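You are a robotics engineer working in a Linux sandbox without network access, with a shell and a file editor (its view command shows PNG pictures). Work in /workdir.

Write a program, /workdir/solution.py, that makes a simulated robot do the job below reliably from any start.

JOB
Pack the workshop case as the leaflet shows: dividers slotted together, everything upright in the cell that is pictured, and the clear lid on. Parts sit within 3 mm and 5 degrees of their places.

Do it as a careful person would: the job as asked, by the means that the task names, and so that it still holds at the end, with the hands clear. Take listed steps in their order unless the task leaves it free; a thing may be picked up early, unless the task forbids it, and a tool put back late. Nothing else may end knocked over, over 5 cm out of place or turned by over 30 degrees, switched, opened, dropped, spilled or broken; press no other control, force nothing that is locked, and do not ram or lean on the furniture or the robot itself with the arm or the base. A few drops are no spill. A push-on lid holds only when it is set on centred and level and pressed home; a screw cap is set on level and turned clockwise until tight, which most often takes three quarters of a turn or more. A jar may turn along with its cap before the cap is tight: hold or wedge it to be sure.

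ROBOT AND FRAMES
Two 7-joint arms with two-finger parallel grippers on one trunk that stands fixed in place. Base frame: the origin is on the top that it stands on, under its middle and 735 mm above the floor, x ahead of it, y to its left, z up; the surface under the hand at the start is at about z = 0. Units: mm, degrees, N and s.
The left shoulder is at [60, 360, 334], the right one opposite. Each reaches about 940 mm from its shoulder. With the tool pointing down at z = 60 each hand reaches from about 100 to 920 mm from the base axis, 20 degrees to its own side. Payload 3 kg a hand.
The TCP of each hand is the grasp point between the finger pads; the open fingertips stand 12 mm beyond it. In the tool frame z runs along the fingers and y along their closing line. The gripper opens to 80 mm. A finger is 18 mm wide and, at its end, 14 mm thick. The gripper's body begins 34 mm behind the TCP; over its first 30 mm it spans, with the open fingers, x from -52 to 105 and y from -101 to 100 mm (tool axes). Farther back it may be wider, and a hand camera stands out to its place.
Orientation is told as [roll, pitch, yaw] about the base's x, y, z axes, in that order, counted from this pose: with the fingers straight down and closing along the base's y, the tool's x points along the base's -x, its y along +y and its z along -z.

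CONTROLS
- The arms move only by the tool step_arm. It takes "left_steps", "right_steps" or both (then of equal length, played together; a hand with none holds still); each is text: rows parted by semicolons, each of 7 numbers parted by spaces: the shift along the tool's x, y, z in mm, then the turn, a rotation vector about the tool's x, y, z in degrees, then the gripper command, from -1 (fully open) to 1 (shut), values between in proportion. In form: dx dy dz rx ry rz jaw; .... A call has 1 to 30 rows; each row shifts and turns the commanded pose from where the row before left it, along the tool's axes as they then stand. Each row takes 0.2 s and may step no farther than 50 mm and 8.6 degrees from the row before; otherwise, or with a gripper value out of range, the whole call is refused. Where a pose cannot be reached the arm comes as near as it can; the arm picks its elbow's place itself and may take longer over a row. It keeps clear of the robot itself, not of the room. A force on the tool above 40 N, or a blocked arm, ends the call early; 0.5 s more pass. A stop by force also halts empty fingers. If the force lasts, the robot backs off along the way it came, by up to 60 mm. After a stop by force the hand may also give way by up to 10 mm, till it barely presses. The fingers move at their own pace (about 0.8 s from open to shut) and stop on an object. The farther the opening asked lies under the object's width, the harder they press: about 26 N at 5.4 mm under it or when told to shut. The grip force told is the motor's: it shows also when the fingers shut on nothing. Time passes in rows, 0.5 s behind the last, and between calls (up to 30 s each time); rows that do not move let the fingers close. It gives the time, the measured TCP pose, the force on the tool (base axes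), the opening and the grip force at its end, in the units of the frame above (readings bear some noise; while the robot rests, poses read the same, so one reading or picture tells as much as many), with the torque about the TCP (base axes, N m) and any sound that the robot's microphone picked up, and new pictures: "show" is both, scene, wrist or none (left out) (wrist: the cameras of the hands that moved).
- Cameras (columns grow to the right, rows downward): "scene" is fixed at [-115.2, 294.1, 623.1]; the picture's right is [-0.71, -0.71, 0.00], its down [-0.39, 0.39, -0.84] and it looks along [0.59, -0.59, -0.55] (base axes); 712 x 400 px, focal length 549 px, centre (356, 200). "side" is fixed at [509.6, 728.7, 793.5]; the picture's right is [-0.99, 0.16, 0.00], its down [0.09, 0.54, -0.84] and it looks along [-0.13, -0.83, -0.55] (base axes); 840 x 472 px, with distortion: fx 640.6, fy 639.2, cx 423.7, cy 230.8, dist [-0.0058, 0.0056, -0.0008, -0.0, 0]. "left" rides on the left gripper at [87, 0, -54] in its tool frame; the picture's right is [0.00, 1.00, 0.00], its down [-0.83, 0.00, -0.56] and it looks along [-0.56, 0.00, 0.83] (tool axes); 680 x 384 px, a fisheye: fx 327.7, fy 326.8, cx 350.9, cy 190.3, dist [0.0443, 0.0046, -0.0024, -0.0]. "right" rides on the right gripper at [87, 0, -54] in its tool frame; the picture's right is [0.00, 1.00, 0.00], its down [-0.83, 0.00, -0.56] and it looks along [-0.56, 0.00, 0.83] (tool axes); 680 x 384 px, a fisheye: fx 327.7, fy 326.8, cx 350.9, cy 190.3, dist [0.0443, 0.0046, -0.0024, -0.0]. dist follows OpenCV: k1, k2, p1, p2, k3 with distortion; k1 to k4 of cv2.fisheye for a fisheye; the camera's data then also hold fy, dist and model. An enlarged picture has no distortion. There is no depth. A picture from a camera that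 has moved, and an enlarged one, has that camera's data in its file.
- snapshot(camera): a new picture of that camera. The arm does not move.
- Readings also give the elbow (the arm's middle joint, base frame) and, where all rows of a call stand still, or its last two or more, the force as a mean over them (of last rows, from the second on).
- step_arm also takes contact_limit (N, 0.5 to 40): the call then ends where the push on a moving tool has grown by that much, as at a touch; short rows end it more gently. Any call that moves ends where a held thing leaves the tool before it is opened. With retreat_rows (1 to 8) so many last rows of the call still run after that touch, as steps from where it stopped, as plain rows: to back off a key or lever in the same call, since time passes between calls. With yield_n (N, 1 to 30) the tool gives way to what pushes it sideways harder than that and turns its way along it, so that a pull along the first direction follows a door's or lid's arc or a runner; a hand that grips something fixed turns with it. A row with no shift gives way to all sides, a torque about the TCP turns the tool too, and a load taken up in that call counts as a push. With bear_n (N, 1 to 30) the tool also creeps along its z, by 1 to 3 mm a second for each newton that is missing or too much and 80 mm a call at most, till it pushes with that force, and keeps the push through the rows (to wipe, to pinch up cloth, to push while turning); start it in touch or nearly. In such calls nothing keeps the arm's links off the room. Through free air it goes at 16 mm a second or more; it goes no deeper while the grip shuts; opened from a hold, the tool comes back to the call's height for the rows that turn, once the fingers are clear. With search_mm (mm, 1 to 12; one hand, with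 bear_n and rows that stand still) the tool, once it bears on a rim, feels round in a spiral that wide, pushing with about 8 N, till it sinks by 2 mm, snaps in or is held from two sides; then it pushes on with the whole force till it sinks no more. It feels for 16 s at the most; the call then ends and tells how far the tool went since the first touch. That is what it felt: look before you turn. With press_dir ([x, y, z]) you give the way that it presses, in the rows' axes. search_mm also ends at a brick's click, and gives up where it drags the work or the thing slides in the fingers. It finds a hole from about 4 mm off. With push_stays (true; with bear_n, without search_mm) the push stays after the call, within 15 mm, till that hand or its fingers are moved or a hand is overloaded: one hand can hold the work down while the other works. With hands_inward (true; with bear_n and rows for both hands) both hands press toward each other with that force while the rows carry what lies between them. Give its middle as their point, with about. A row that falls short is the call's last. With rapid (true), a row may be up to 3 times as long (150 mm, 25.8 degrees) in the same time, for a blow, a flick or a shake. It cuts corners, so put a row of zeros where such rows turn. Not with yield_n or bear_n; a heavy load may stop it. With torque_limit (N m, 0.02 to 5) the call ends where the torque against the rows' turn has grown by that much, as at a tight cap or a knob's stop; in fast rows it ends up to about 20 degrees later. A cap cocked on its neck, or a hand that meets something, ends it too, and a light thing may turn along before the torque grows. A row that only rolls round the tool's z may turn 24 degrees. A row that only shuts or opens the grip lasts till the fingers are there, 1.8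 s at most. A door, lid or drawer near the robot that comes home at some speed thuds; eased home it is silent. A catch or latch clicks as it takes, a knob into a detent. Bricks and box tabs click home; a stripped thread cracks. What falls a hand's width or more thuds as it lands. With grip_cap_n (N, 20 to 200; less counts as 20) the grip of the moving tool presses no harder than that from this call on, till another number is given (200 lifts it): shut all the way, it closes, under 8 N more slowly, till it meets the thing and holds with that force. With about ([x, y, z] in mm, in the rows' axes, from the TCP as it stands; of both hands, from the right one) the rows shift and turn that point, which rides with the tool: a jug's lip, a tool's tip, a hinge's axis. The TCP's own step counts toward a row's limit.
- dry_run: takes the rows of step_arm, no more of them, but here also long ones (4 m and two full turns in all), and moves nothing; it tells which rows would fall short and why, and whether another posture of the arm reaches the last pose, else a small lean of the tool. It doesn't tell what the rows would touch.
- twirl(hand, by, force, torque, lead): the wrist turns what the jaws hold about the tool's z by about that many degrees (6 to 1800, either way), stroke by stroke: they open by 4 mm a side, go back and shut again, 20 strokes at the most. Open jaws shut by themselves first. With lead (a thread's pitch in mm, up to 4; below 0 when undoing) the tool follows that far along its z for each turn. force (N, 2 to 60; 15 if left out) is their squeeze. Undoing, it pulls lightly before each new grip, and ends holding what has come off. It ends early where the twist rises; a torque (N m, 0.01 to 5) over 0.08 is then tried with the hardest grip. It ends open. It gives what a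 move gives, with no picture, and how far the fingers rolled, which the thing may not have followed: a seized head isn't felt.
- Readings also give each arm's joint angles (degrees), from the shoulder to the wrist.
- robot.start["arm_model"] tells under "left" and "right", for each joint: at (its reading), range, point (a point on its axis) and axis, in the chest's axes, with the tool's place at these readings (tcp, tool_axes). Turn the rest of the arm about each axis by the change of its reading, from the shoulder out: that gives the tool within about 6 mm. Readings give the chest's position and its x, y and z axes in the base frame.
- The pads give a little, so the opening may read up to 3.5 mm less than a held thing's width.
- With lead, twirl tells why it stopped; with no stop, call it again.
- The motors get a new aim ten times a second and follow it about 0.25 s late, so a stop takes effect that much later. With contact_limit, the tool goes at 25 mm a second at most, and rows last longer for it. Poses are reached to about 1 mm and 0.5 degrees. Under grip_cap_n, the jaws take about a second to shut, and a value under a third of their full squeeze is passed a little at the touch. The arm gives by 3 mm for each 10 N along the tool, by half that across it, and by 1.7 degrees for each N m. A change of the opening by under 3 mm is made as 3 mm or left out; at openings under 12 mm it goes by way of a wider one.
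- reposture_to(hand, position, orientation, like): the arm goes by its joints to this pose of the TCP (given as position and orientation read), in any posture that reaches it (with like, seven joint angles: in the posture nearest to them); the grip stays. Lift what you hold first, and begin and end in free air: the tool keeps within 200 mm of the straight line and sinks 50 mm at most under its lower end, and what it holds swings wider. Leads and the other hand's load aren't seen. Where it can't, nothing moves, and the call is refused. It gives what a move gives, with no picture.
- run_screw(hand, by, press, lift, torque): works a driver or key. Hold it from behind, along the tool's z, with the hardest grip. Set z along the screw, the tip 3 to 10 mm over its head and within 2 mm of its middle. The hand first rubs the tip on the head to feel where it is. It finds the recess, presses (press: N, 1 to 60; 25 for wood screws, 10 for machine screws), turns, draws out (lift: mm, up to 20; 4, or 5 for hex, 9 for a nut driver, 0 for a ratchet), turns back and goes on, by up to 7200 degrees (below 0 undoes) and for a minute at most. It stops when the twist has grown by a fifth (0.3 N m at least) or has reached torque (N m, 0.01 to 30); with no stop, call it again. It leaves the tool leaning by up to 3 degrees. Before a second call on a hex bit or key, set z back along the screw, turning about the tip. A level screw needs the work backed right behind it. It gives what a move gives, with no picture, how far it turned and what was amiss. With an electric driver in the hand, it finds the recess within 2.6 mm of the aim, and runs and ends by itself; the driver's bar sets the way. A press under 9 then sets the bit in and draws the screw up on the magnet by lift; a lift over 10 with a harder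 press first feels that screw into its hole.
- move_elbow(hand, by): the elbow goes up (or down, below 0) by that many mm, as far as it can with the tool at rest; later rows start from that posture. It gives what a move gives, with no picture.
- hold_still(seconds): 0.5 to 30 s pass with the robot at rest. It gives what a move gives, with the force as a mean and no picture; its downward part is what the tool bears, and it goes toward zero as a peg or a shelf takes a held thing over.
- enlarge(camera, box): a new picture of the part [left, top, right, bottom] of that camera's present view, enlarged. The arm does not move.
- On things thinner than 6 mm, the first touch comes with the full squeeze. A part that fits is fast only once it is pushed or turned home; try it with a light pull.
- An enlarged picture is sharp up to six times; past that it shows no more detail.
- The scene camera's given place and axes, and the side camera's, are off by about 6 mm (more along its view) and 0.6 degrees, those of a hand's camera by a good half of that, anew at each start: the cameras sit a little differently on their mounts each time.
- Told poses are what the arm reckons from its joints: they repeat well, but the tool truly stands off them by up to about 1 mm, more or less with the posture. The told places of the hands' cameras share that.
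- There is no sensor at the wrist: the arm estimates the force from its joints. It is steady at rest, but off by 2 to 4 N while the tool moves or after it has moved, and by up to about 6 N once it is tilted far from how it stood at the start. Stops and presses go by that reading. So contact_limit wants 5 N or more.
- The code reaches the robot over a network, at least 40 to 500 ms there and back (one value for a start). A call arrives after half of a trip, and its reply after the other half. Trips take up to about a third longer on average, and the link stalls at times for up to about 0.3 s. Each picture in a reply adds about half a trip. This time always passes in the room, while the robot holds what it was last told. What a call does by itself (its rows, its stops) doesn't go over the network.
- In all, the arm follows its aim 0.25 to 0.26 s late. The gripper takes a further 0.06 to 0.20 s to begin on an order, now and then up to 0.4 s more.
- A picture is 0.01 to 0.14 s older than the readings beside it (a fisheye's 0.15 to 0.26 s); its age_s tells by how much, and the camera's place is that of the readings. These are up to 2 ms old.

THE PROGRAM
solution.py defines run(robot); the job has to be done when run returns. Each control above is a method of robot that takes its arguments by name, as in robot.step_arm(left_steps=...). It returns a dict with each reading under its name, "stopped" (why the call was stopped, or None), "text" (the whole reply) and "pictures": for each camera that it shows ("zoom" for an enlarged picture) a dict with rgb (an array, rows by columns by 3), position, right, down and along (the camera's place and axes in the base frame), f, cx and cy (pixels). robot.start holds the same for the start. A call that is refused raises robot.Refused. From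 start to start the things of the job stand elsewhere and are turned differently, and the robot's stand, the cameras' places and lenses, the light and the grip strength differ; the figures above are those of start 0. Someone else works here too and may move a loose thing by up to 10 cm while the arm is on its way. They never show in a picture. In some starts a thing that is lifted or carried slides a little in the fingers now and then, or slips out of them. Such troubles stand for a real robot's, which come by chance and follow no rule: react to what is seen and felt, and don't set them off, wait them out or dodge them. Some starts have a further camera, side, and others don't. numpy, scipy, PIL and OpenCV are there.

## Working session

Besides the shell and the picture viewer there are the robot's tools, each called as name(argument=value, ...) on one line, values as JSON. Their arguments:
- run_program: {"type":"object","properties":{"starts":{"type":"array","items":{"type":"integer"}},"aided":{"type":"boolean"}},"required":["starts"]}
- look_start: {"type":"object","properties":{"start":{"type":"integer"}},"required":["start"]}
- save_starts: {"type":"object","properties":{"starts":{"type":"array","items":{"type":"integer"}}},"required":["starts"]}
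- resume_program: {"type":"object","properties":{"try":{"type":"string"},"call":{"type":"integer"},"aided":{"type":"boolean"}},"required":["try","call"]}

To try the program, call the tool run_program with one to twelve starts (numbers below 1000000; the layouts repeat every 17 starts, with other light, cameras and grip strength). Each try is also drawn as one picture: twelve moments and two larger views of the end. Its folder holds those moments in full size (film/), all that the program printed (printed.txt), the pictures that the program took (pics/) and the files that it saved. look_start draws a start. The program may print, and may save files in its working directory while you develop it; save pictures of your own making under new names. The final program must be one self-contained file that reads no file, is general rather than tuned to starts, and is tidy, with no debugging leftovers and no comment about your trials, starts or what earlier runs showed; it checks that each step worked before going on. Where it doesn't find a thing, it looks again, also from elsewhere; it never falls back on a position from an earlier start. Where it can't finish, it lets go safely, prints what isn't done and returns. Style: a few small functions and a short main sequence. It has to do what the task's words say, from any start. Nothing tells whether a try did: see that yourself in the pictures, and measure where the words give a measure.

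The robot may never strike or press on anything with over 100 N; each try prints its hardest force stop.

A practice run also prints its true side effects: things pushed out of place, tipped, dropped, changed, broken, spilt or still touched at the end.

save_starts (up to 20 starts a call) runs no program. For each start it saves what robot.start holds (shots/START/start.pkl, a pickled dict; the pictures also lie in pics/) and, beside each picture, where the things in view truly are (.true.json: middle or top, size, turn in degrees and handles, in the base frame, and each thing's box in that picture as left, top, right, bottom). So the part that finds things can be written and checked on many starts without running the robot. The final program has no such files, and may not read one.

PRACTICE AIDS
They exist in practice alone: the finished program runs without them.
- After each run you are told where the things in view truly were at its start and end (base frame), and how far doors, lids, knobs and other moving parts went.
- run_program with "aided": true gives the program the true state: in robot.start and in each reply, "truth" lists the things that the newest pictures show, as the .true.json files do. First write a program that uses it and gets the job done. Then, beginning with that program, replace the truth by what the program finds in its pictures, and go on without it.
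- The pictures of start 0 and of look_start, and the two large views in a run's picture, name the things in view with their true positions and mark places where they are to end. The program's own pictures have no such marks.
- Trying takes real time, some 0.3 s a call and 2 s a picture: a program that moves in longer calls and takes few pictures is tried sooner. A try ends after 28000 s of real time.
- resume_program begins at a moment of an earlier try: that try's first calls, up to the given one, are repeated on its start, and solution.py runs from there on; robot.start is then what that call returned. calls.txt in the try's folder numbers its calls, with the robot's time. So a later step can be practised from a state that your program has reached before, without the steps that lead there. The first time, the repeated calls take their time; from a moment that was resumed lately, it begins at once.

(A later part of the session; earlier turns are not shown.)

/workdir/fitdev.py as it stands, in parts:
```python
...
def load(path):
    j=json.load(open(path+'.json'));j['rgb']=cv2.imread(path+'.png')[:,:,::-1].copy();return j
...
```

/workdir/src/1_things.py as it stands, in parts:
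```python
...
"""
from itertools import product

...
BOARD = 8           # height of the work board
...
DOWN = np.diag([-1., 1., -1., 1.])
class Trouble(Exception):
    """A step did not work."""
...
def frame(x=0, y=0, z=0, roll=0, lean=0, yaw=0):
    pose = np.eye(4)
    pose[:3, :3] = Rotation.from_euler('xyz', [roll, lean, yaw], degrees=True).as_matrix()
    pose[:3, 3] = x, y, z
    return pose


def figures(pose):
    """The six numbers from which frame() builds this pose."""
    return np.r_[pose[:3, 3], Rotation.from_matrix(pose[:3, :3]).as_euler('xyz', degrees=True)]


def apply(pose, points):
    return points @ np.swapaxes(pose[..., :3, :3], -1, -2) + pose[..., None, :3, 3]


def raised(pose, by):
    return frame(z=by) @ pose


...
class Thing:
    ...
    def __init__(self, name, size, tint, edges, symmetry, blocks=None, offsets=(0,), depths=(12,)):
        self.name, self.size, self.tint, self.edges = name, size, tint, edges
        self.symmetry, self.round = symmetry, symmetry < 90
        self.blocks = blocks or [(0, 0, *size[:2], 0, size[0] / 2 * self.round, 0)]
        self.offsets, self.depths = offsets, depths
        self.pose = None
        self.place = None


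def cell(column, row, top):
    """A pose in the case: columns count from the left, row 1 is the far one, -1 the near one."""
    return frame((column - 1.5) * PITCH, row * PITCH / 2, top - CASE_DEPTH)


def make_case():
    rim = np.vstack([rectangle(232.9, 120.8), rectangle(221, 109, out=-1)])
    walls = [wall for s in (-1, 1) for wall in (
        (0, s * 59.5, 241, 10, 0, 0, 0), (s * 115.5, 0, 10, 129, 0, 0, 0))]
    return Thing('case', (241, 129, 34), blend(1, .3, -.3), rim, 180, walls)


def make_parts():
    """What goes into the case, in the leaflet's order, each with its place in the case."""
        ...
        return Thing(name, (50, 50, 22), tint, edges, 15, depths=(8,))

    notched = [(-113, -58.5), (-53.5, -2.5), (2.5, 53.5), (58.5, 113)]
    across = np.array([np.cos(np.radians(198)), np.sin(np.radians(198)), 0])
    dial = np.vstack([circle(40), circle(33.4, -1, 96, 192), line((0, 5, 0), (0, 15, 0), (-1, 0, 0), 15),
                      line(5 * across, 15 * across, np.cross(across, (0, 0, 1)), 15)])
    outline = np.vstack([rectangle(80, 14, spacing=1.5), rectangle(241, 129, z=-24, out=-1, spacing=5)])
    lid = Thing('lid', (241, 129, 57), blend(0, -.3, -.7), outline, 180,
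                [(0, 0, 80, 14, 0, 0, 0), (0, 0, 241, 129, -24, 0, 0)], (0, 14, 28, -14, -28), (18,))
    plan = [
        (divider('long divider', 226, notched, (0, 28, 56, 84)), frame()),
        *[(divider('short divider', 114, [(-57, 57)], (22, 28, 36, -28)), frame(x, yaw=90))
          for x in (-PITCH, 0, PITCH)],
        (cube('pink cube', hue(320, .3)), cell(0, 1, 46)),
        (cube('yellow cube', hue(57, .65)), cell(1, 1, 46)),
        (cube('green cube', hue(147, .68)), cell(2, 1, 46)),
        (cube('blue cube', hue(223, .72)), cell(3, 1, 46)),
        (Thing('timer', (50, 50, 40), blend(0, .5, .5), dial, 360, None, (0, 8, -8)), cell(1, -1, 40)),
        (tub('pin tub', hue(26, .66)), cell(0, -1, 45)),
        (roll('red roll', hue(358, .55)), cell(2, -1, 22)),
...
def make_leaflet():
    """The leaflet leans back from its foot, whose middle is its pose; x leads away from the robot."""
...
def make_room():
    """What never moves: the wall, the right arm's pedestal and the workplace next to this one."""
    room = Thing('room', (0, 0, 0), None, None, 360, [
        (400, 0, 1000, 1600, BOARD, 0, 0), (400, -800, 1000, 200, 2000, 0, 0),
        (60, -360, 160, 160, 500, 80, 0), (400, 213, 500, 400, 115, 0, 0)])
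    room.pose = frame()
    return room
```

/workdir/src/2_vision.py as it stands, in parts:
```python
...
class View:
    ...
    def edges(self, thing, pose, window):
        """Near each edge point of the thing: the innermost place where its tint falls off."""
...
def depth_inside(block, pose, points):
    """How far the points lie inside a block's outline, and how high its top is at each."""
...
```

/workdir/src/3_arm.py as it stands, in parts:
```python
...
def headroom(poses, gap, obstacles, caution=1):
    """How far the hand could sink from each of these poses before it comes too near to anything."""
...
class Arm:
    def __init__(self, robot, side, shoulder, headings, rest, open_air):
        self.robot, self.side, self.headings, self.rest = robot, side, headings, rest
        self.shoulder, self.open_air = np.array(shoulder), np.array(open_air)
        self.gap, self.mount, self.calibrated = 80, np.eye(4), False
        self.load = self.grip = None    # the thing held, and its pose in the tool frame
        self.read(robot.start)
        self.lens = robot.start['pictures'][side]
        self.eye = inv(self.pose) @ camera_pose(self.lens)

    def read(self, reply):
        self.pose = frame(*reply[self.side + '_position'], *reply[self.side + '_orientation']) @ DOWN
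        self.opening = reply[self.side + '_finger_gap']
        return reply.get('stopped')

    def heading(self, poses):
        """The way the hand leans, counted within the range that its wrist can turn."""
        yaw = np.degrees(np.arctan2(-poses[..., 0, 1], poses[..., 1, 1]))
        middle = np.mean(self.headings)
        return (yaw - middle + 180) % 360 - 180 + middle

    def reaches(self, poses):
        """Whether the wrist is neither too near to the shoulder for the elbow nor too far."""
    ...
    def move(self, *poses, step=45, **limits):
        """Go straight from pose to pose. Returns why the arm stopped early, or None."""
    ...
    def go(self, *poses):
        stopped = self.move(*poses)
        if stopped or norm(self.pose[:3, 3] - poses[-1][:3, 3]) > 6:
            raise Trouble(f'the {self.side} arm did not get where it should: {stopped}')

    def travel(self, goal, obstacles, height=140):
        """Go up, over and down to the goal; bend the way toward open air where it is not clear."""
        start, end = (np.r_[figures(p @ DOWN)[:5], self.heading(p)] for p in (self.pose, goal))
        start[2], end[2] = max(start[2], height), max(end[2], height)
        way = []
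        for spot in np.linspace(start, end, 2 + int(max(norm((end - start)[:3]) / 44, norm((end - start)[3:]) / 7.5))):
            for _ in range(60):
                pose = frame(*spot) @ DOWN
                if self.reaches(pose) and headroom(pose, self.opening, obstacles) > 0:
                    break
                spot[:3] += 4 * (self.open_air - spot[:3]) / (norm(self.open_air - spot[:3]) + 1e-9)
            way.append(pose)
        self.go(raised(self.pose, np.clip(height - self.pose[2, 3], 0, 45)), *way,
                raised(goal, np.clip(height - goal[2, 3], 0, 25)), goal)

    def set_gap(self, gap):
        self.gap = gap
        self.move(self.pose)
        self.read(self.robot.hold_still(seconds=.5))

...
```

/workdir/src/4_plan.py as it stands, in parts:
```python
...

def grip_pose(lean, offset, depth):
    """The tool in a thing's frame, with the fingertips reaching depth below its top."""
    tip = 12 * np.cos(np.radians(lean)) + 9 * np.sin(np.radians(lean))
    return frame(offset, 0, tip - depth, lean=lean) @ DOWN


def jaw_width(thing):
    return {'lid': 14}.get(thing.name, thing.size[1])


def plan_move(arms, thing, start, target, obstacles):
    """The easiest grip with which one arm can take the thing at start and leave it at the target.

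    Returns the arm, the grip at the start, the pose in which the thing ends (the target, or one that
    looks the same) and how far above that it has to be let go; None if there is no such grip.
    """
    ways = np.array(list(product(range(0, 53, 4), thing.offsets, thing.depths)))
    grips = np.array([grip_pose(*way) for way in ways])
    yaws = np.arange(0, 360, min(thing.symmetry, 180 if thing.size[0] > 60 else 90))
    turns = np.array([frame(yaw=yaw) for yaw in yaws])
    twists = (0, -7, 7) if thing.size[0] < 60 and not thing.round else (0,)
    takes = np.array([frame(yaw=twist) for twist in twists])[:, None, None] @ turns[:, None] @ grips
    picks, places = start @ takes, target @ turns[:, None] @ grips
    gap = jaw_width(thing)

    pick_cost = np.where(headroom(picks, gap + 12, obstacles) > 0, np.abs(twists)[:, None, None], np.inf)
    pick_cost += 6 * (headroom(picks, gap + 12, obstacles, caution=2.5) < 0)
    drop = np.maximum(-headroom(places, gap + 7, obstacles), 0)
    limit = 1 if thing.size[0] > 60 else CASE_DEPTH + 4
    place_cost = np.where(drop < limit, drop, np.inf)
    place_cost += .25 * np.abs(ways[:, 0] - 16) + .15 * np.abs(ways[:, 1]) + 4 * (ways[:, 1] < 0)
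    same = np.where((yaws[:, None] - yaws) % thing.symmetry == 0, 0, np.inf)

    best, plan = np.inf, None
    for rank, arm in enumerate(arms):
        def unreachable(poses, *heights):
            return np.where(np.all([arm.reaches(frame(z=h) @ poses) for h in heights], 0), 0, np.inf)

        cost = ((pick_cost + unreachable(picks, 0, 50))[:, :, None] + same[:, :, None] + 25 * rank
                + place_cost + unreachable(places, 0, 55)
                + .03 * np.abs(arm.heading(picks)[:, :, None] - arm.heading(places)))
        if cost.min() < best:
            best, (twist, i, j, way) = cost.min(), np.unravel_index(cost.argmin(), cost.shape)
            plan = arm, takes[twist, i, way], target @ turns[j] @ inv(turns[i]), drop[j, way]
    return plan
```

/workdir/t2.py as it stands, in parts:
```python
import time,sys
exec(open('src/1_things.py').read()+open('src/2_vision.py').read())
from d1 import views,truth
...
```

```bash
cd /workdir; python3 - <<'EOF'
s=open('src/3_arm.py').read()
a=s.index("    def travel(");b=s.index("    def set_gap")
s=s[:a]+'''    def nearest_clear(self, pose, obstacles):
        """This pose, drawn toward open air until the arm reaches it and touches nothing."""
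        for _ in range(60):
            if self.reaches(pose) and headroom(pose, self.opening, obstacles) > 0:
                break
            away = self.open_air - pose[:3, 3]
            pose = frame(*4 * away / (norm(away) + 1e-9)) @ pose
        return pose

    def travel(self, goal, obstacles, height=140):
        """Go up, over and down to the goal."""
        start, end = (np.r_[figures(p @ DOWN)[:5], self.heading(p)] for p in (self.pose, goal))
        start[2], end[2] = max(start[2], height), max(end[2], height)
        count = 2 + int(max(norm((end - start)[:3]) / 44, norm((end - start)[3:]) / 7.5))
        way = [self.nearest_clear(frame(*spot) @ DOWN, obstacles) for spot in np.linspace(start, end, count)]
        self.go(raised(self.pose, np.clip(height - self.pose[2, 3], 0, 45)), *way,
                raised(goal, np.clip(height - goal[2, 3], 0, 25)), goal)

'''+s[b:]
s=s.replace('''    def __init__(self, robot, side, shoulder, headings, rest, open_air):
        self.robot, self.side, self.headings, self.rest = robot, side, headings, rest
        self.shoulder, self.open_air = np.array(shoulder), np.array(open_air)
''','''    def __init__(self, robot, side, shoulder, headings, rest, open_air, outlooks):
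        self.robot, self.side, self.headings, self.outlooks = robot, side, headings, outlooks
        self.shoulder, self.rest, self.open_air = np.array(shoulder), np.array(rest), np.array(open_air)
''')
open('src/3_arm.py','w').write(s)
s=open('src/1_things.py').read()
s=s.replace("(0, 28, 56, 84)","(28,)").replace("(0, 14, 28, -14, -28)","(0, 14, 28)").replace("(22, 28, 36, -28)","(24, 30, -28)")
s=s.replace('''        self.offsets, self.depths = offsets, depths
''','''        self.offsets, self.depths = offsets, depths
        self.width = self.blocks[0][3]
''')
s=s.replace('''        self.place = None
''','''        self.place = None

    def corners(self, margin=0):
        """The corners of the top, in the thing's own frame."""
        return np.array([(x * (self.size[0] / 2 + margin), y * (self.size[1] / 2 + margin), self.edges[:, 2].min())
                         for x, y in product((-1, 1), repeat=2)])
''')
open('src/1_things.py','w').write(s)
s=open('src/4_plan.py').read()
a=s.index("def jaw_width");b=s.index("def plan_move")
s=s[:a]+s[b:]
s=s.replace("gap = jaw_width(thing)","gap = thing.width")
s=s.replace("place_cost = np.where(drop < limit, drop, np.inf)","place_cost = np.where(drop < limit, .3 * drop, np.inf)")
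s=s.replace("plan = arm, takes[twist, i, way], target @ turns[j] @ inv(turns[i]), drop[j, way]","plan = Plan(arm, turns[i] @ grips[way], twists[twist], turns[j] @ inv(turns[i]), drop[j, way])")
s=s.replace("def grip_pose","Plan = namedtuple('Plan', 'arm grip twist turn drop')\n\n\ndef grip_pose")
open('src/4_plan.py','w').write(s)
s=open('src/1_things.py').read()
s=s.replace("from itertools import product","from collections import namedtuple\nfrom itertools import product")
open('src/1_things.py','w').write(s)
EOF
cat > src/5_job.py <<'EOF'


# ---------------------------------------------------------------- the job

STANDING = np.array([4, 4, .7, .15, .15, 4])    # how far the figures of a standing thing may be off


def apart(thing, a, b):
    """How far the thing's corners lie from each other in the two poses: sideways and in height."""
    points = thing.corners() * (not thing.round)
    gaps = apply(a, points) - apply(b, points)
    return norm(gaps[:, :2], axis=1).max(), np.abs(gaps[:, 2]).max()


def match(views, thing, others, span=None, slack=STANDING):
    """Find the thing within span of where it was last seen, or anywhere on the board."""
    if span is None:
        pose, score = search(views, thing, (350, -370), (210, 320), others)
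    else:
        x, y, z, _, _, yaw = figures(thing.pose)
        step = min(3, 90 / norm(thing.size[:2]) * 2)
        yaws = [yaw] if thing.round else yaw + step * np.arange(-span // 4, span // 4 + 1)
        pose, score = search(views, thing, (x, y), span, others, yaws, z)
    view = min(views, key=lambda v: norm(v.camera[:2, 3] - pose[:2, 3]))
    pose, support = fit([view], thing, pose, slack, 3)
    return pose if score > .35 and support > .4 else None


class Job:
    def __init__(self, robot):
        self.right = Arm(robot, 'right', (60, -360, 334), (-135, 135), (450, -560, 300), (420, -380, 230),
                         ((0, 16), (-55, 36), (55, 36)))
        self.left = Arm(robot, 'left', (60, 360, 334), (-275, 55), (400, 250, 360), (400, -150, 230),
                        ((-90, 4), (-180, 8), (-260, 28)))
        self.case, self.parts, self.leaflet, self.room = make_case(), make_parts(), make_leaflet(), make_room()
        self.packed = []

    def obstacles(self, *but):
        loads = self.left.load, self.right.load
        return [thing for thing in (self.room, self.leaflet, self.case, *self.parts)
                if thing.pose is not None and thing not in but + loads]

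    def use(self, arm):
        """Get the other arm out of the way."""
        other = self.left if arm is self.right else self.right
        if norm(other.pose[:3, 3] - other.rest) > 10:
            yaw = -90 if other is self.left else 0
            other.travel(frame(*other.rest, yaw=yaw) @ DOWN, self.obstacles())

    def set_case(self, pose):
        """Note where the case is, with its front toward the robot, and so where its contents are."""
        pose = pose if pose[0, 1] > 0 else pose @ frame(yaw=180)
        for part in self.packed:
            part.pose = pose @ inv(self.case.pose) @ part.pose
        self.case.pose = pose

    def overview(self, ys=(-540, -370, -200)):
        self.use(self.right)
        views = []
        for y in ys:
            self.right.travel(frame(425, y, 310, lean=28) @ DOWN, self.obstacles())
            views.append(self.right.look(np.array([(110, y - 230, 40), (590, y + 230, 40)])))
        return views

    def survey(self):
        """Look the whole board over and note where everything is."""
        views, found = self.overview(), []
        if self.leaflet.pose is None:
            self.leaflet.pose = search(views, self.leaflet, (550, -370), 80, (), np.arange(-15, 15, .5))[0]
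        lost = []
        loose = [p for p in self.parts if p not in (*self.packed, self.left.load, self.right.load)]
        for span in (8, None):
            for thing in (lost if span is None else [self.case, *loose]):
                pose = match(views, thing, found, span) if span is None or thing.pose is not None else None
                if pose is not None:
                    self.set_case(pose) if thing is self.case else setattr(thing, 'pose', pose)
                    found.append(thing)
                elif span:
                    lost.append(thing)
                else:
                    raise Trouble(f'the {thing.name} is not to be seen')

    def calibrate(self, arm):
        """Work out how the hand's camera sits from how it sees the case from three sides."""
        self.use(arm)
        seen = []
        for yaw, lean in arm.outlooks:
            pose = frame(*self.case.pose[:3, 3], 0, lean, yaw) @ DOWN
            pose = pose @ frame(*-apply(arm.eye, np.array([[0, 0, 230]]))[0])
            arm.travel(arm.nearest_clear(pose, self.obstacles()), self.obstacles())
            view = arm.look(apply(self.case.pose, self.case.corners(15)))
            pose = match([view], self.case, (), 16, np.array([5, 5, 5, 1, 1, 3]))
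            if pose is None:
                raise Trouble('the case is not where it was')
            seen.append((view.camera, inv(view.camera) @ pose))

        def misfit(x):
            case = frame(x[6], x[7], BOARD + self.case.size[2], yaw=x[8])
            errors = [figures(inv(case) @ camera @ frame(*x[:6]) @ pose) for camera, pose in seen]
            return np.r_[(errors / np.repeat((.4, .1), 3)).ravel(), x[:6] / np.repeat((4, .5), 3)]

        result = least_squares(misfit, np.r_[np.zeros(6), figures(pose)[[0, 1, 5]]])
        if np.abs(result.fun).max() > 5:
            raise Trouble('the views of the case do not agree')
        arm.mount, arm.calibrated = frame(*result.x[:6]), True
        return result

    def pick(self, part, plan):
        arm, grip = plan.arm, frame(yaw=plan.twist) @ plan.grip
        self.use(arm)
        arm.gap = part.width + 12
        arm.travel(raised(part.pose @ grip, 50), self.obstacles())
        view = arm.look(apply(part.pose, part.corners(12)))
        pose = match([view], part, (), 12)
        if pose is None or apart(part, pose, part.pose)[0] > 8:
            raise Trouble(f'the {part.name} is not where it was')
        part.pose = pose
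        arm.go(raised(pose @ grip, part.depths[0] + 8))
        if arm.move(pose @ grip, step=5, contact_limit=6):
            raise Trouble(f'something is in the way of the {part.name}')
        arm.set_gap(0)
        if not -4.5 < arm.opening - part.width < 2 or arm.opening < 1:
            raise Trouble(f'the fingers did not close on the {part.name}')
        arm.load, arm.grip = part, inv(arm.pose) @ pose @ frame(yaw=plan.twist)
        arm.grip[1, 3] = 0
        arm.go(raised(arm.pose, 50))

    def sight(self, arm, part):
        """Measure the case and the held part in one picture."""
        view = arm.look(apply(self.case.pose, self.case.corners()))
        pose = match([view], self.case, (), 8)
        if pose is None:
            raise Trouble('the case is not where it was')
        self.set_case(pose)
        slack = np.array([2, 2, 2, 1, 1, 2]) if part.size[0] < 60 else np.array([1.5, 1, .2, .05, .1, 1])
        pose, support = fit([view], part, arm.pose @ arm.grip, slack, 3)
        if support < .3:
            raise Trouble(f'the {part.name} is not seen in the hand')
        arm.grip = inv(arm.pose) @ pose
        return pose

    def put_in(self, part, plan):
        arm, place = plan.arm, part.place @ plan.turn
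        entry = max(part.size[2] - place[2, 3] + 3, plan.drop)
        tolerance = .3 if part.width < 20 else .7

        def goal(lift):
            return raised(self.case.pose @ place, lift) @ inv(arm.grip)

        arm.travel(goal(entry + 30), self.obstacles())
        self.sight(arm, part)
        for _ in range(5):
            arm.go(raised(goal(entry), 4) @ frame(yaw=1), goal(entry))
            held = self.sight(arm, part)
            if apart(part, held, self.case.pose @ place)[0] < tolerance:
                break
        sink = (arm.pose @ arm.grip)[2, 3] - (self.case.pose @ place)[2, 3] - plan.drop + (plan.drop == 0)
        arm.move(raised(arm.pose, -sink), step=5, contact_limit=6)
        left = (arm.pose @ arm.grip)[2, 3] - (self.case.pose @ place)[2, 3] - plan.drop
        if left > 4:
            raise Trouble(f'the {part.name} does not go in')
        self.release(arm)
        part.pose = self.case.pose @ place
        self.packed.append(part)
        view = arm.look(apply(self.case.pose, self.case.corners()))
        self.set_case(match([view], self.case, (), 8))
        fit([view], part, part.pose, np.array([2, 2, 3, 2, 2, 3]), 3)

    def release(self, arm):
        arm.set_gap(max(arm.load.width + 7, 14))
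        arm.load = None
        arm.go(raised(arm.pose, 50))

    def put_aside(self, part, arms):
        """Where no one grip will do, set the part down on the way at a spot from which one will."""
        obstacles, target = self.obstacles(part), self.case.pose @ part.place
        spots = [frame(x, y, BOARD + part.size[2], yaw=figures(self.case.pose)[5])
                 for x, y in product(range(250, 500, 20), range(-600, -240, 20))]
        for spot in sorted(spots, key=lambda s: norm(s[:2, 3] - part.pose[:2, 3])):
            outline = apply(spot, np.array(list(product(range(-36, 37, 6), range(-36, 37, 6), [0]))))
            if any(np.any((inside > -1) & (top > BOARD + 1)) for thing in obstacles for inside, top in
                   (depth_inside(block, thing.pose, outline) for block in thing.blocks)):
                continue
            plan = plan_move(arms, part, part.pose, spot, obstacles)
            if plan and plan.drop < 1 and plan_move(arms, part, spot, target, obstacles):
                self.pick(part, plan)
                arm, part.pose = plan.arm, spot @ plan.turn
                arm.travel(raised(part.pose, 30) @ inv(arm.grip), obstacles)
                arm.move(raised(part.pose, -2) @ inv(arm.grip), step=5, contact_limit=6)
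                self.release(arm)
                return
        raise Trouble(f'no grip brings the {part.name} to its place')

    def pack(self, part):
        arms = (self.left, self.right) if part.size[0] > 200 else (self.right, self.left)
        for _ in range(3):
            plan = plan_move(arms, part, part.pose, self.case.pose @ part.place, self.obstacles(part))
            if plan is None:
                self.put_aside(part, arms)
                continue
            if not plan.arm.calibrated:
                self.calibrate(plan.arm)
            try:
                self.pick(part, plan)
            except Trouble as trouble:
                print(trouble)
                self.survey()
                continue
            self.put_in(part, plan)
            return


def run(robot):
    job = Job(robot)
    job.set_case(match(job.overview([-370]), job.case, ()))
    job.calibrate(job.right)
    job.survey()
    for part in job.parts:
        job.pack(part)
    job.use(job.left), job.use(job.right)
EOF
cat > src/9_debug.py <<'EOF'


# DEBUG
import pickle, time, traceback
np.set_printoptions(precision=2, suppress=True, linewidth=220)
LOG = []; TRUTH = {}; OUT = open('log.txt', 'w'); N = [0]; NOW = [0]; JOB = []
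def say(*a): print(*a, file=OUT, flush=True)
TN = {'case': 'workshop case', 'lid': 'clear lid'}
def tr(thing, pose):
    w = TN.get(thing.name, thing.name).split()
    c = [t for t in TRUTH.get('t', []) if w[0] in t['name'] and w[-1] in t['name']]
    if not c: return ''
    t = min(c, key=lambda t: norm(np.array(t['centre'][:2]) - pose[:2, 3]))
    return 'TRUE %s top %s yaw %s tilt %s' % (t['centre'][:2], t['foot_top_z'][1], t['yaw'], t['tilt'])
class Proxy:
    def __init__(s, r): s.r = r; s.start = r.start; s.Refused = r.Refused
    def __getattr__(s, n):
        def f(**k):
            r = getattr(s.r, n)(**k); N[0] += 1; NOW[0] = r.get('t', NOW[0])
            if r.get('truth') and r.get('pictures'):
                t = r['truth']; TRUTH['t'] = t['things'] if isinstance(t, dict) else t
            if r.get('stopped'): say('   !stop call', N[0], r['stopped'][:110])
            for key in r:
                if 'sound' in key or 'heard' in key: say('   !sound', key, r[key])
            return r
        return f
_fit = fit
def fit(views, thing, pose, slack, window=4):
    p, s = _fit(views, thing, pose, slack, window)
    LOG.append(dict(call=views[0].call, name=thing.name, camera=views[0].camera, start=pose, pose=p, slack=slack, support=s))
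    if not QUIET[0]: say('   fit', views[0].call, thing.name, figures(p), 'd', figures(inv(pose) @ p), 'sup %.2f' % s, tr(thing, p))
    return p, s
_search = search
def search(views, thing, *a, **k):
    p, s = _search(views, thing, *a, **k)
    if s < .6 and not QUIET[0]: say('   search', thing.name, figures(p)[[0, 1, 5]], '%.2f' % s)
    return p, s
QUIET = [0]
_look = Arm.look
def look(s, pts):
    v = _look(s, pts); v.call = N[0]; v.tool = s.pose
    np.savez_compressed('view%03d.npz' % N[0], rgb=np.uint8(v.rgb * 255 + .5), camera=v.camera, f=v.f, centre=v.centre, tool=s.pose)
    return v
Arm.look = look
def wrap(name, quiet=0):
    old = getattr(Job, name)
    def new(s, *a, **k):
        d = []
        for x in a:
            if isinstance(x, Thing): d.append(x.name)
            if isinstance(x, Arm): d.append('%s gap %.1f' % (x.side, x.opening))
            if isinstance(x, Plan):
                g = x.grip; d.append('%s yaw %.0f lean %.0f off %s twist %s turn %.0f drop %.1f' % (x.arm.side, x.arm.heading(a[0].pose @ g), figures(g @ DOWN)[4], g[:2, 3], x.twist, figures(x.turn)[5], x.drop))
        if name != 'sight': say('%s [call %d t %.0f]' % (name, N[0], NOW[0]), *d)
        QUIET[0] += quiet
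        try: r = old(s, *a, **k)
        except Trouble as t: say('   TROUBLE in', name, t); raise
        finally: QUIET[0] -= quiet
        if name == 'calibrate': say('   mount', r.x[:6], 'max res %.1f' % np.abs(r.fun).max())
        if name == 'survey': say('   ', '; '.join('%s %s' % (p.name[:8], figures(p.pose)[[0, 1, 5]].round(1)) for p in [s.leaflet, s.case] + s.parts if p not in s.packed))
        if name == 'sight': say('   -> rel', figures(inv(s.case.pose @ a[1].place) @ r), 'gap', a[0].opening)
        if name == 'release': pass
        return r
    setattr(Job, name, new)
for n_ in ('calibrate', 'pick', 'put_in', 'put_aside', 'release', 'sight'): wrap(n_)
wrap('survey', 1)
_run = run
def run(robot):
    t0 = time.time()
    try: _run(Proxy(robot))
    except Exception: say(traceback.format_exc()); print('EXC', traceback.format_exc()[-200:])
    finally: pickle.dump(LOG, open('log.pkl', 'wb')); say('END t', NOW[0], 'calls', N[0], 'real %.0f' % (time.time() - t0))
EOF
cat > mk.sh <<'EOF'
#!/bin/bash
cd /workdir; cat src/[1-5]_*.py > solution.py; [ "$1" = final ] || cat src/9_debug.py >> solution.py; python3 -m py_compile solution.py; wc -l solution.py
EOF
chmod +x mk.sh; ./mk.sh
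```

```text
778 solution.py
```

run_program(starts=[6], aided=true)

```text
start 6: the program ran to its end; ended at 103 s after 59 calls; force stops 0; side effects: case long is still touched; picture: runs/013_start6/film.png
truly, at the start (base frame, mm): workshop case middle [307.0, -370.0, 25.0], turned -90.0 degrees; long divider middle [402.0, -205.0, 22.0], turned 0.0 degrees; short divider middle [457.0, -155.0, 22.0], turned 0.0 degrees; short divider middle [457.0, -105.0, 22.0], turned 0.0 degrees; short divider middle [322.0, -155.0, 22.0], turned 0.0 degrees; pink note cube middle [492.0, -550.0, 31.0], turned -90.0 degrees; yellow note cube middle [327.0, -632.0, 31.0], turned -90.0 degrees; green note cube middle [242.0, -550.0, 31.0], turned -90.0 degrees; blue note cube middle [492.0, -632.0, 31.0], turned -90.0 degrees; pin tub middle [409.0, -632.0, 31.0], turned -90.0 degrees; timer middle [327.0, -550.0, 28.0], turned -90.0 degrees; magnet tub middle [232.0, -102.0, 31.0], turned -90.0 degrees; red sticker roll middle [409.0, -550.0, 19.0], turned -90.0 degrees; green sticker roll middle [242.0, -632.0, 19.0], turned -90.0 degrees; clear lid middle [467.0, -370.0, 37.0], turned -90.0 degrees; blue ink cartridge middle [487.0, 15.0, 60.0], turned -90.0 degrees
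truly, at the end (base frame, mm): workshop case middle [307.0, -371.0, 25.0], turned -90.0 degrees; long divider middle [307.0, -371.0, 41.0], turned -90.0 degrees; short divider middle [457.0, -155.0, 22.0], turned 0.0 degrees; short divider middle [457.0, -105.0, 22.0], turned 0.0 degrees; short divider middle [322.0, -155.0, 22.0], turned 0.0 degrees; pink note cube middle [492.0, -550.0, 31.0], turned -90.0 degrees; yellow note cube middle [327.0, -632.0, 31.0], turned -90.0 degrees; green note cube middle [242.0, -550.0, 31.0], turned -90.0 degrees; blue note cube middle [492.0, -632.0, 31.0], turned -90.0 degrees; pin tub middle [409.0, -632.0, 31.0], turned -90.0 degrees; timer middle [327.0, -550.0, 28.0], turned -90.0 degrees; magnet tub middle [232.0, -102.0, 31.0], turned -90.0 degrees; red sticker roll middle [409.0, -550.0, 19.0], turned -90.0 degrees; green sticker roll middle [242.0, -632.0, 19.0], turned -90.0 degrees; clear lid middle [467.0, -370.0, 37.0], turned -90.0 degrees; green work board middle [367.0, -370.0, 9.0], turned -90.0 degrees
EXC ry: r = old(s, *a, **k)
             ~~~^^^^^^^^^^^^
  File "solution.py", line 647, in put_in
    raise Trouble(f'the {part.name} does not go in')
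<run_path>.Trouble: the long divider does not go in
```

```bash
cd /workdir && ls && cat runs/013_start6/log.txt && ls runs/013_start6 runs/013_start6/* | head -100
```

```text
__pycache__
body.py
d1.py
fitdev.py
he0.npy
k2.py
kin.py
lib.py
m1.py
m2.py
m3.py
m4.py
mk.sh
mont.py
ortho.py
pics
runs
shots
solution.py
src
start0
summ.py
t1.py
t2.py
t3.py
v
   fit 4 case [ 311.77 -370.24   46.21   -0.08   -0.15   90.01] d [-0.24 -0.77  4.21 -0.08 -0.15  0.59] sup 0.90 TRUE [307.0, -370.0] top 42.0 yaw -90.0 tilt 0
calibrate [call 4 t 7] right gap 80.1
   fit 7 case [ 310.46 -370.14   47.05    0.27   -0.01  -90.  ] d [-0.11 -0.3   0.83  0.27 -0.01 -0.01] sup 0.99 TRUE [307.0, -370.0] top 42.0 yaw -90.0 tilt 0
   fit 10 case [ 309.74 -373.82   45.88    0.09   -0.19  -89.98] d [-0.43 -0.03 -0.34  0.09 -0.19  0.01] sup 0.96 TRUE [307.0, -370.0] top 42.0 yaw -90.0 tilt 0
   fit 13 case [ 310.31 -366.62   45.78    0.05    0.33  -89.96] d [ 0.38 -0.46 -0.43  0.05  0.33  0.04] sup 0.98 TRUE [307.0, -370.0] top 42.0 yaw -90.0 tilt 0
   mount [ 0.46 -3.23  3.93  0.26 -0.04  0.11] max res 1.0
survey [call 13 t 24]
    leaflet [ 544. -372.    0.]; case [ 307.5 -369.5  -90.1]; long div [ 402.3 -205.    -0.1]; short di [ 322.8 -155.    -0.1]; short di [ 457.6 -155.2   -0.1]; short di [ 457.6 -105.2   -0.1]; pink cub [ 492.5 -549.9   89.5]; yellow c [ 326.9 -631.6    0.1]; green cu [ 243.  -549.2    0.4]; blue cub [ 492.4 -632.1   -0.3]; timer [ 327.4 -550.1  -89.9]; pin tub [ 409.1 -631.6    0. ]; red roll [ 409.3 -550.1   -1.4]; magnet t [ 233.5 -102.1   -0. ]; green ro [ 242.8 -631.5   -0. ]; lid [ 467.  -370.1   89.9]
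calibrate [call 22 t 36] left gap 80.1
   fit 26 case [ 307.06 -368.87   43.58    0.14    0.3   -89.63] d [ 0.33 -0.44  0.46  0.14  0.3  -0.17] sup 0.98 TRUE [307.0, -370.0] top 42.0 yaw -90.0 tilt 0
   fit 29 case [ 308.41 -369.69   43.63    0.21   -0.16  -89.62] d [ 0.16 -0.09  0.5   0.21 -0.16 -0.16] sup 0.99 TRUE [307.0, -370.0] top 42.0 yaw -90.0 tilt 0
   fit 32 case [ 307.33 -370.67   43.97   -0.25   -0.23  -89.73] d [ 0.13 -0.16  0.85 -0.25 -0.23 -0.27] sup 0.99 TRUE [307.0, -370.0] top 42.0 yaw -90.0 tilt 0
   mount [ 1.26 -0.55  2.   -0.23 -0.27  0.17] max res 0.7
pick [call 32 t 71] long divider left yaw -180 lean 16 off [-28.   0.] twist 0 turn 0 drop 0.0
   fit 35 long divider [ 402.22 -204.98   35.83   -0.     -0.02    0.05] d [-0.03  0.06  0.15 -0.   -0.02  0.15] sup 0.97 TRUE [402.0, -205.0] top 36.0 yaw 0.0 tilt 0
put_in [call 40 t 83] long divider left yaw -180 lean 16 off [-28.   0.] twist 0 turn 0 drop 0.0
   fit 43 case [ 307.18 -369.74   42.17    0.01    0.02  -89.94] d [ 0.21 -0.32 -0.96  0.01  0.02  0.18] sup 0.83 TRUE [307.0, -370.0] top 42.0 yaw -90.0 tilt 0
   fit 43 long divider [ 308.66 -369.6   105.51    0.1    -0.2   -90.01] d [-0.32  0.01 -0.02  0.    0.02 -0.38] sup 0.77 TRUE [308.0, -370.0] top 106.0 yaw -90.0 tilt 0
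   -> rel [-0.17  1.49 63.34  0.09 -0.22 -0.07] gap 2.2
   fit 46 case [ 307.09 -370.15   42.35   -0.09    0.03  -89.94] d [-0.6  -0.09  0.18 -0.09  0.03 -0.  ] sup 0.87 TRUE [307.0, -370.0] top 42.0 yaw -90.0 tilt 0
   fit 46 long divider [ 306.81 -371.28   73.14    0.29    0.31  -90.34] d [ 0.57 -0.12 -0.02 -0.    0.01  0.11] sup 0.76 TRUE [307.0, -371.0] top 74.0 yaw -90.0 tilt 0
   -> rel [ 1.11 -0.33 30.79  0.37  0.28 -0.4 ] gap 2.2
   fit 49 case [ 307.13 -369.99   42.07   -0.09    0.03  -89.94] d [-0.15  0.04 -0.28 -0.09  0.03 -0.  ] sup 0.87 TRUE [307.0, -370.0] top 42.0 yaw -90.0 tilt 0
   fit 49 long divider [ 307.11 -369.88   73.52   -0.38   -0.2   -89.7 ] d [ 0.31  0.09 -0.07 -0.   -0.01  0.03] sup 0.75 TRUE [307.0, -370.0] top 75.0 yaw -90.0 tilt 1
   -> rel [-0.13 -0.07 31.45 -0.29 -0.24  0.23] gap 2.2
   fit 52 case [ 307.04 -370.04   42.18   -0.09    0.03  -89.93] d [ 0.05 -0.09  0.1  -0.09  0.03  0.  ] sup 0.88 TRUE [307.0, -370.0] top 42.0 yaw -90.0 tilt 0
   fit 52 long divider [ 306.81 -369.88   73.39    0.1     0.1   -90.14] d [-0.   -0.21  0.02 -0.   -0.   -0.07] sup 0.74 TRUE [307.0, -370.0] top 74.0 yaw -90.0 tilt 0
   -> rel [-0.18 -0.28 31.21  0.19  0.06 -0.21] gap 2.2
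   fit 55 case [ 307.08 -369.94   42.08   -0.08    0.05  -89.94] d [-0.11  0.04 -0.1  -0.08  0.05 -0.  ] sup 0.87 TRUE [307.0, -370.0] top 42.0 yaw -90.0 tilt 0
   fit 55 long divider [ 307.26 -368.61   72.56   -0.29   -0.19  -89.74] d [-1.06  0.14  0.02 -0.    0.02  0.01] sup 0.77 TRUE [307.0, -369.0] top 74.0 yaw -90.0 tilt 1
   -> rel [-1.35  0.13 30.47 -0.2  -0.23  0.2 ] gap 2.2
   fit 58 case [ 307.07 -369.72   42.     -0.14    0.02  -89.94] d [-0.22 -0.01 -0.09 -0.14  0.02  0.  ] sup 0.87 TRUE [307.0, -370.0] top 42.0 yaw -90.0 tilt 0
   fit 58 long divider [ 307.1  -370.39   73.19    0.1     0.12  -90.11] d [-0.13  0.05 -0.02 -0.    0.    0.02] sup 0.74 TRUE [307.0, -371.0] top 74.0 yaw -90.0 tilt 0
   -> rel [ 0.66 -0.04 31.19  0.24  0.1  -0.17] gap 2.2
   !stop call 59 stopped in row 7 (left hand): the force on the tool changed by as much as was asked; the commanded pose now li
   TROUBLE in put_in the long divider does not go in
Traceback (most recent call last):
  File "solution.py", line 776, in run
    try: _run(Proxy(robot))
         ~~~~^^^^^^^^^^^^^^
  File "solution.py", line 705, in run
    job.pack(part)
    ~~~~~~~~^^^^^^
  File "solution.py", line 695, in pack
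    self.put_in(part, plan)
    ~~~~~~~~~~~^^^^^^^^^^^^
  File "solution.py", line 762, in new
    try: r = old(s, *a, **k)
             ~~~^^^^^^^^^^^^
  File "solution.py", line 647, in put_in
    raise Trouble(f'the {part.name} does not go in')
<run_path>.Trouble: the long divider does not go in

END t 103.4 calls 59 real 90
runs/013_start6/calls.txt
runs/013_start6/film.png
runs/013_start6/log.pkl
runs/013_start6/log.txt
runs/013_start6/printed.txt
runs/013_start6/solution.py
runs/013_start6/view004.npz
runs/013_start6/view007.npz
runs/013_start6/view010.npz
runs/013_start6/view013.npz
runs/013_start6/view016.npz
runs/013_start6/view019.npz
runs/013_start6/view022.npz
runs/013_start6/view026.npz
runs/013_start6/view029.npz
runs/013_start6/view032.npz
runs/013_start6/view035.npz
runs/013_start6/view043.npz
runs/013_start6/view046.npz
runs/013_start6/view049.npz
runs/013_start6/view052.npz
runs/013_start6/view055.npz
runs/013_start6/view058.npz

runs/013_start6:
calls.txt
film
film.png
log.pkl
log.txt
pics
printed.txt
solution.py
view004.npz
view007.npz
view010.npz
view013.npz
view016.npz
view019.npz
view022.npz
view026.npz
view029.npz
view032.npz
view035.npz
view043.npz
view046.npz
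view049.npz
view052.npz
view055.npz
view058.npz

runs/013_start6/film:
00_0s.png
01_6s.png
02_18s.png
03_24s.png
04_54s.png
05_60s.png
06_71s.png
07_77s.png
08_87s.png
09_92s.png
10_103s.png
11_103s.png

runs/013_start6/pics:
000_left.json
000_left.png
000_right.json
000_right.png
000_scene.json
000_scene.png
000_side.json
000_side.png
005_zoom.json
005_zoom.png
009_zoom.json
009_zoom.png
013_zoom.json
013_zoom.png
017_zoom.json
017_zoom.png
020_zoom.json
020_zoom.png
024_zoom.json
024_zoom.png
027_zoom.json
027_zoom.png
033_zoom.json
033_zoom.png
037_zoom.json
037_zoom.png
041_zoom.json
041_zoom.png
045_zoom.json
045_zoom.png
055_zoom.json
055_zoom.png
058_zoom.json
058_zoom.png
```

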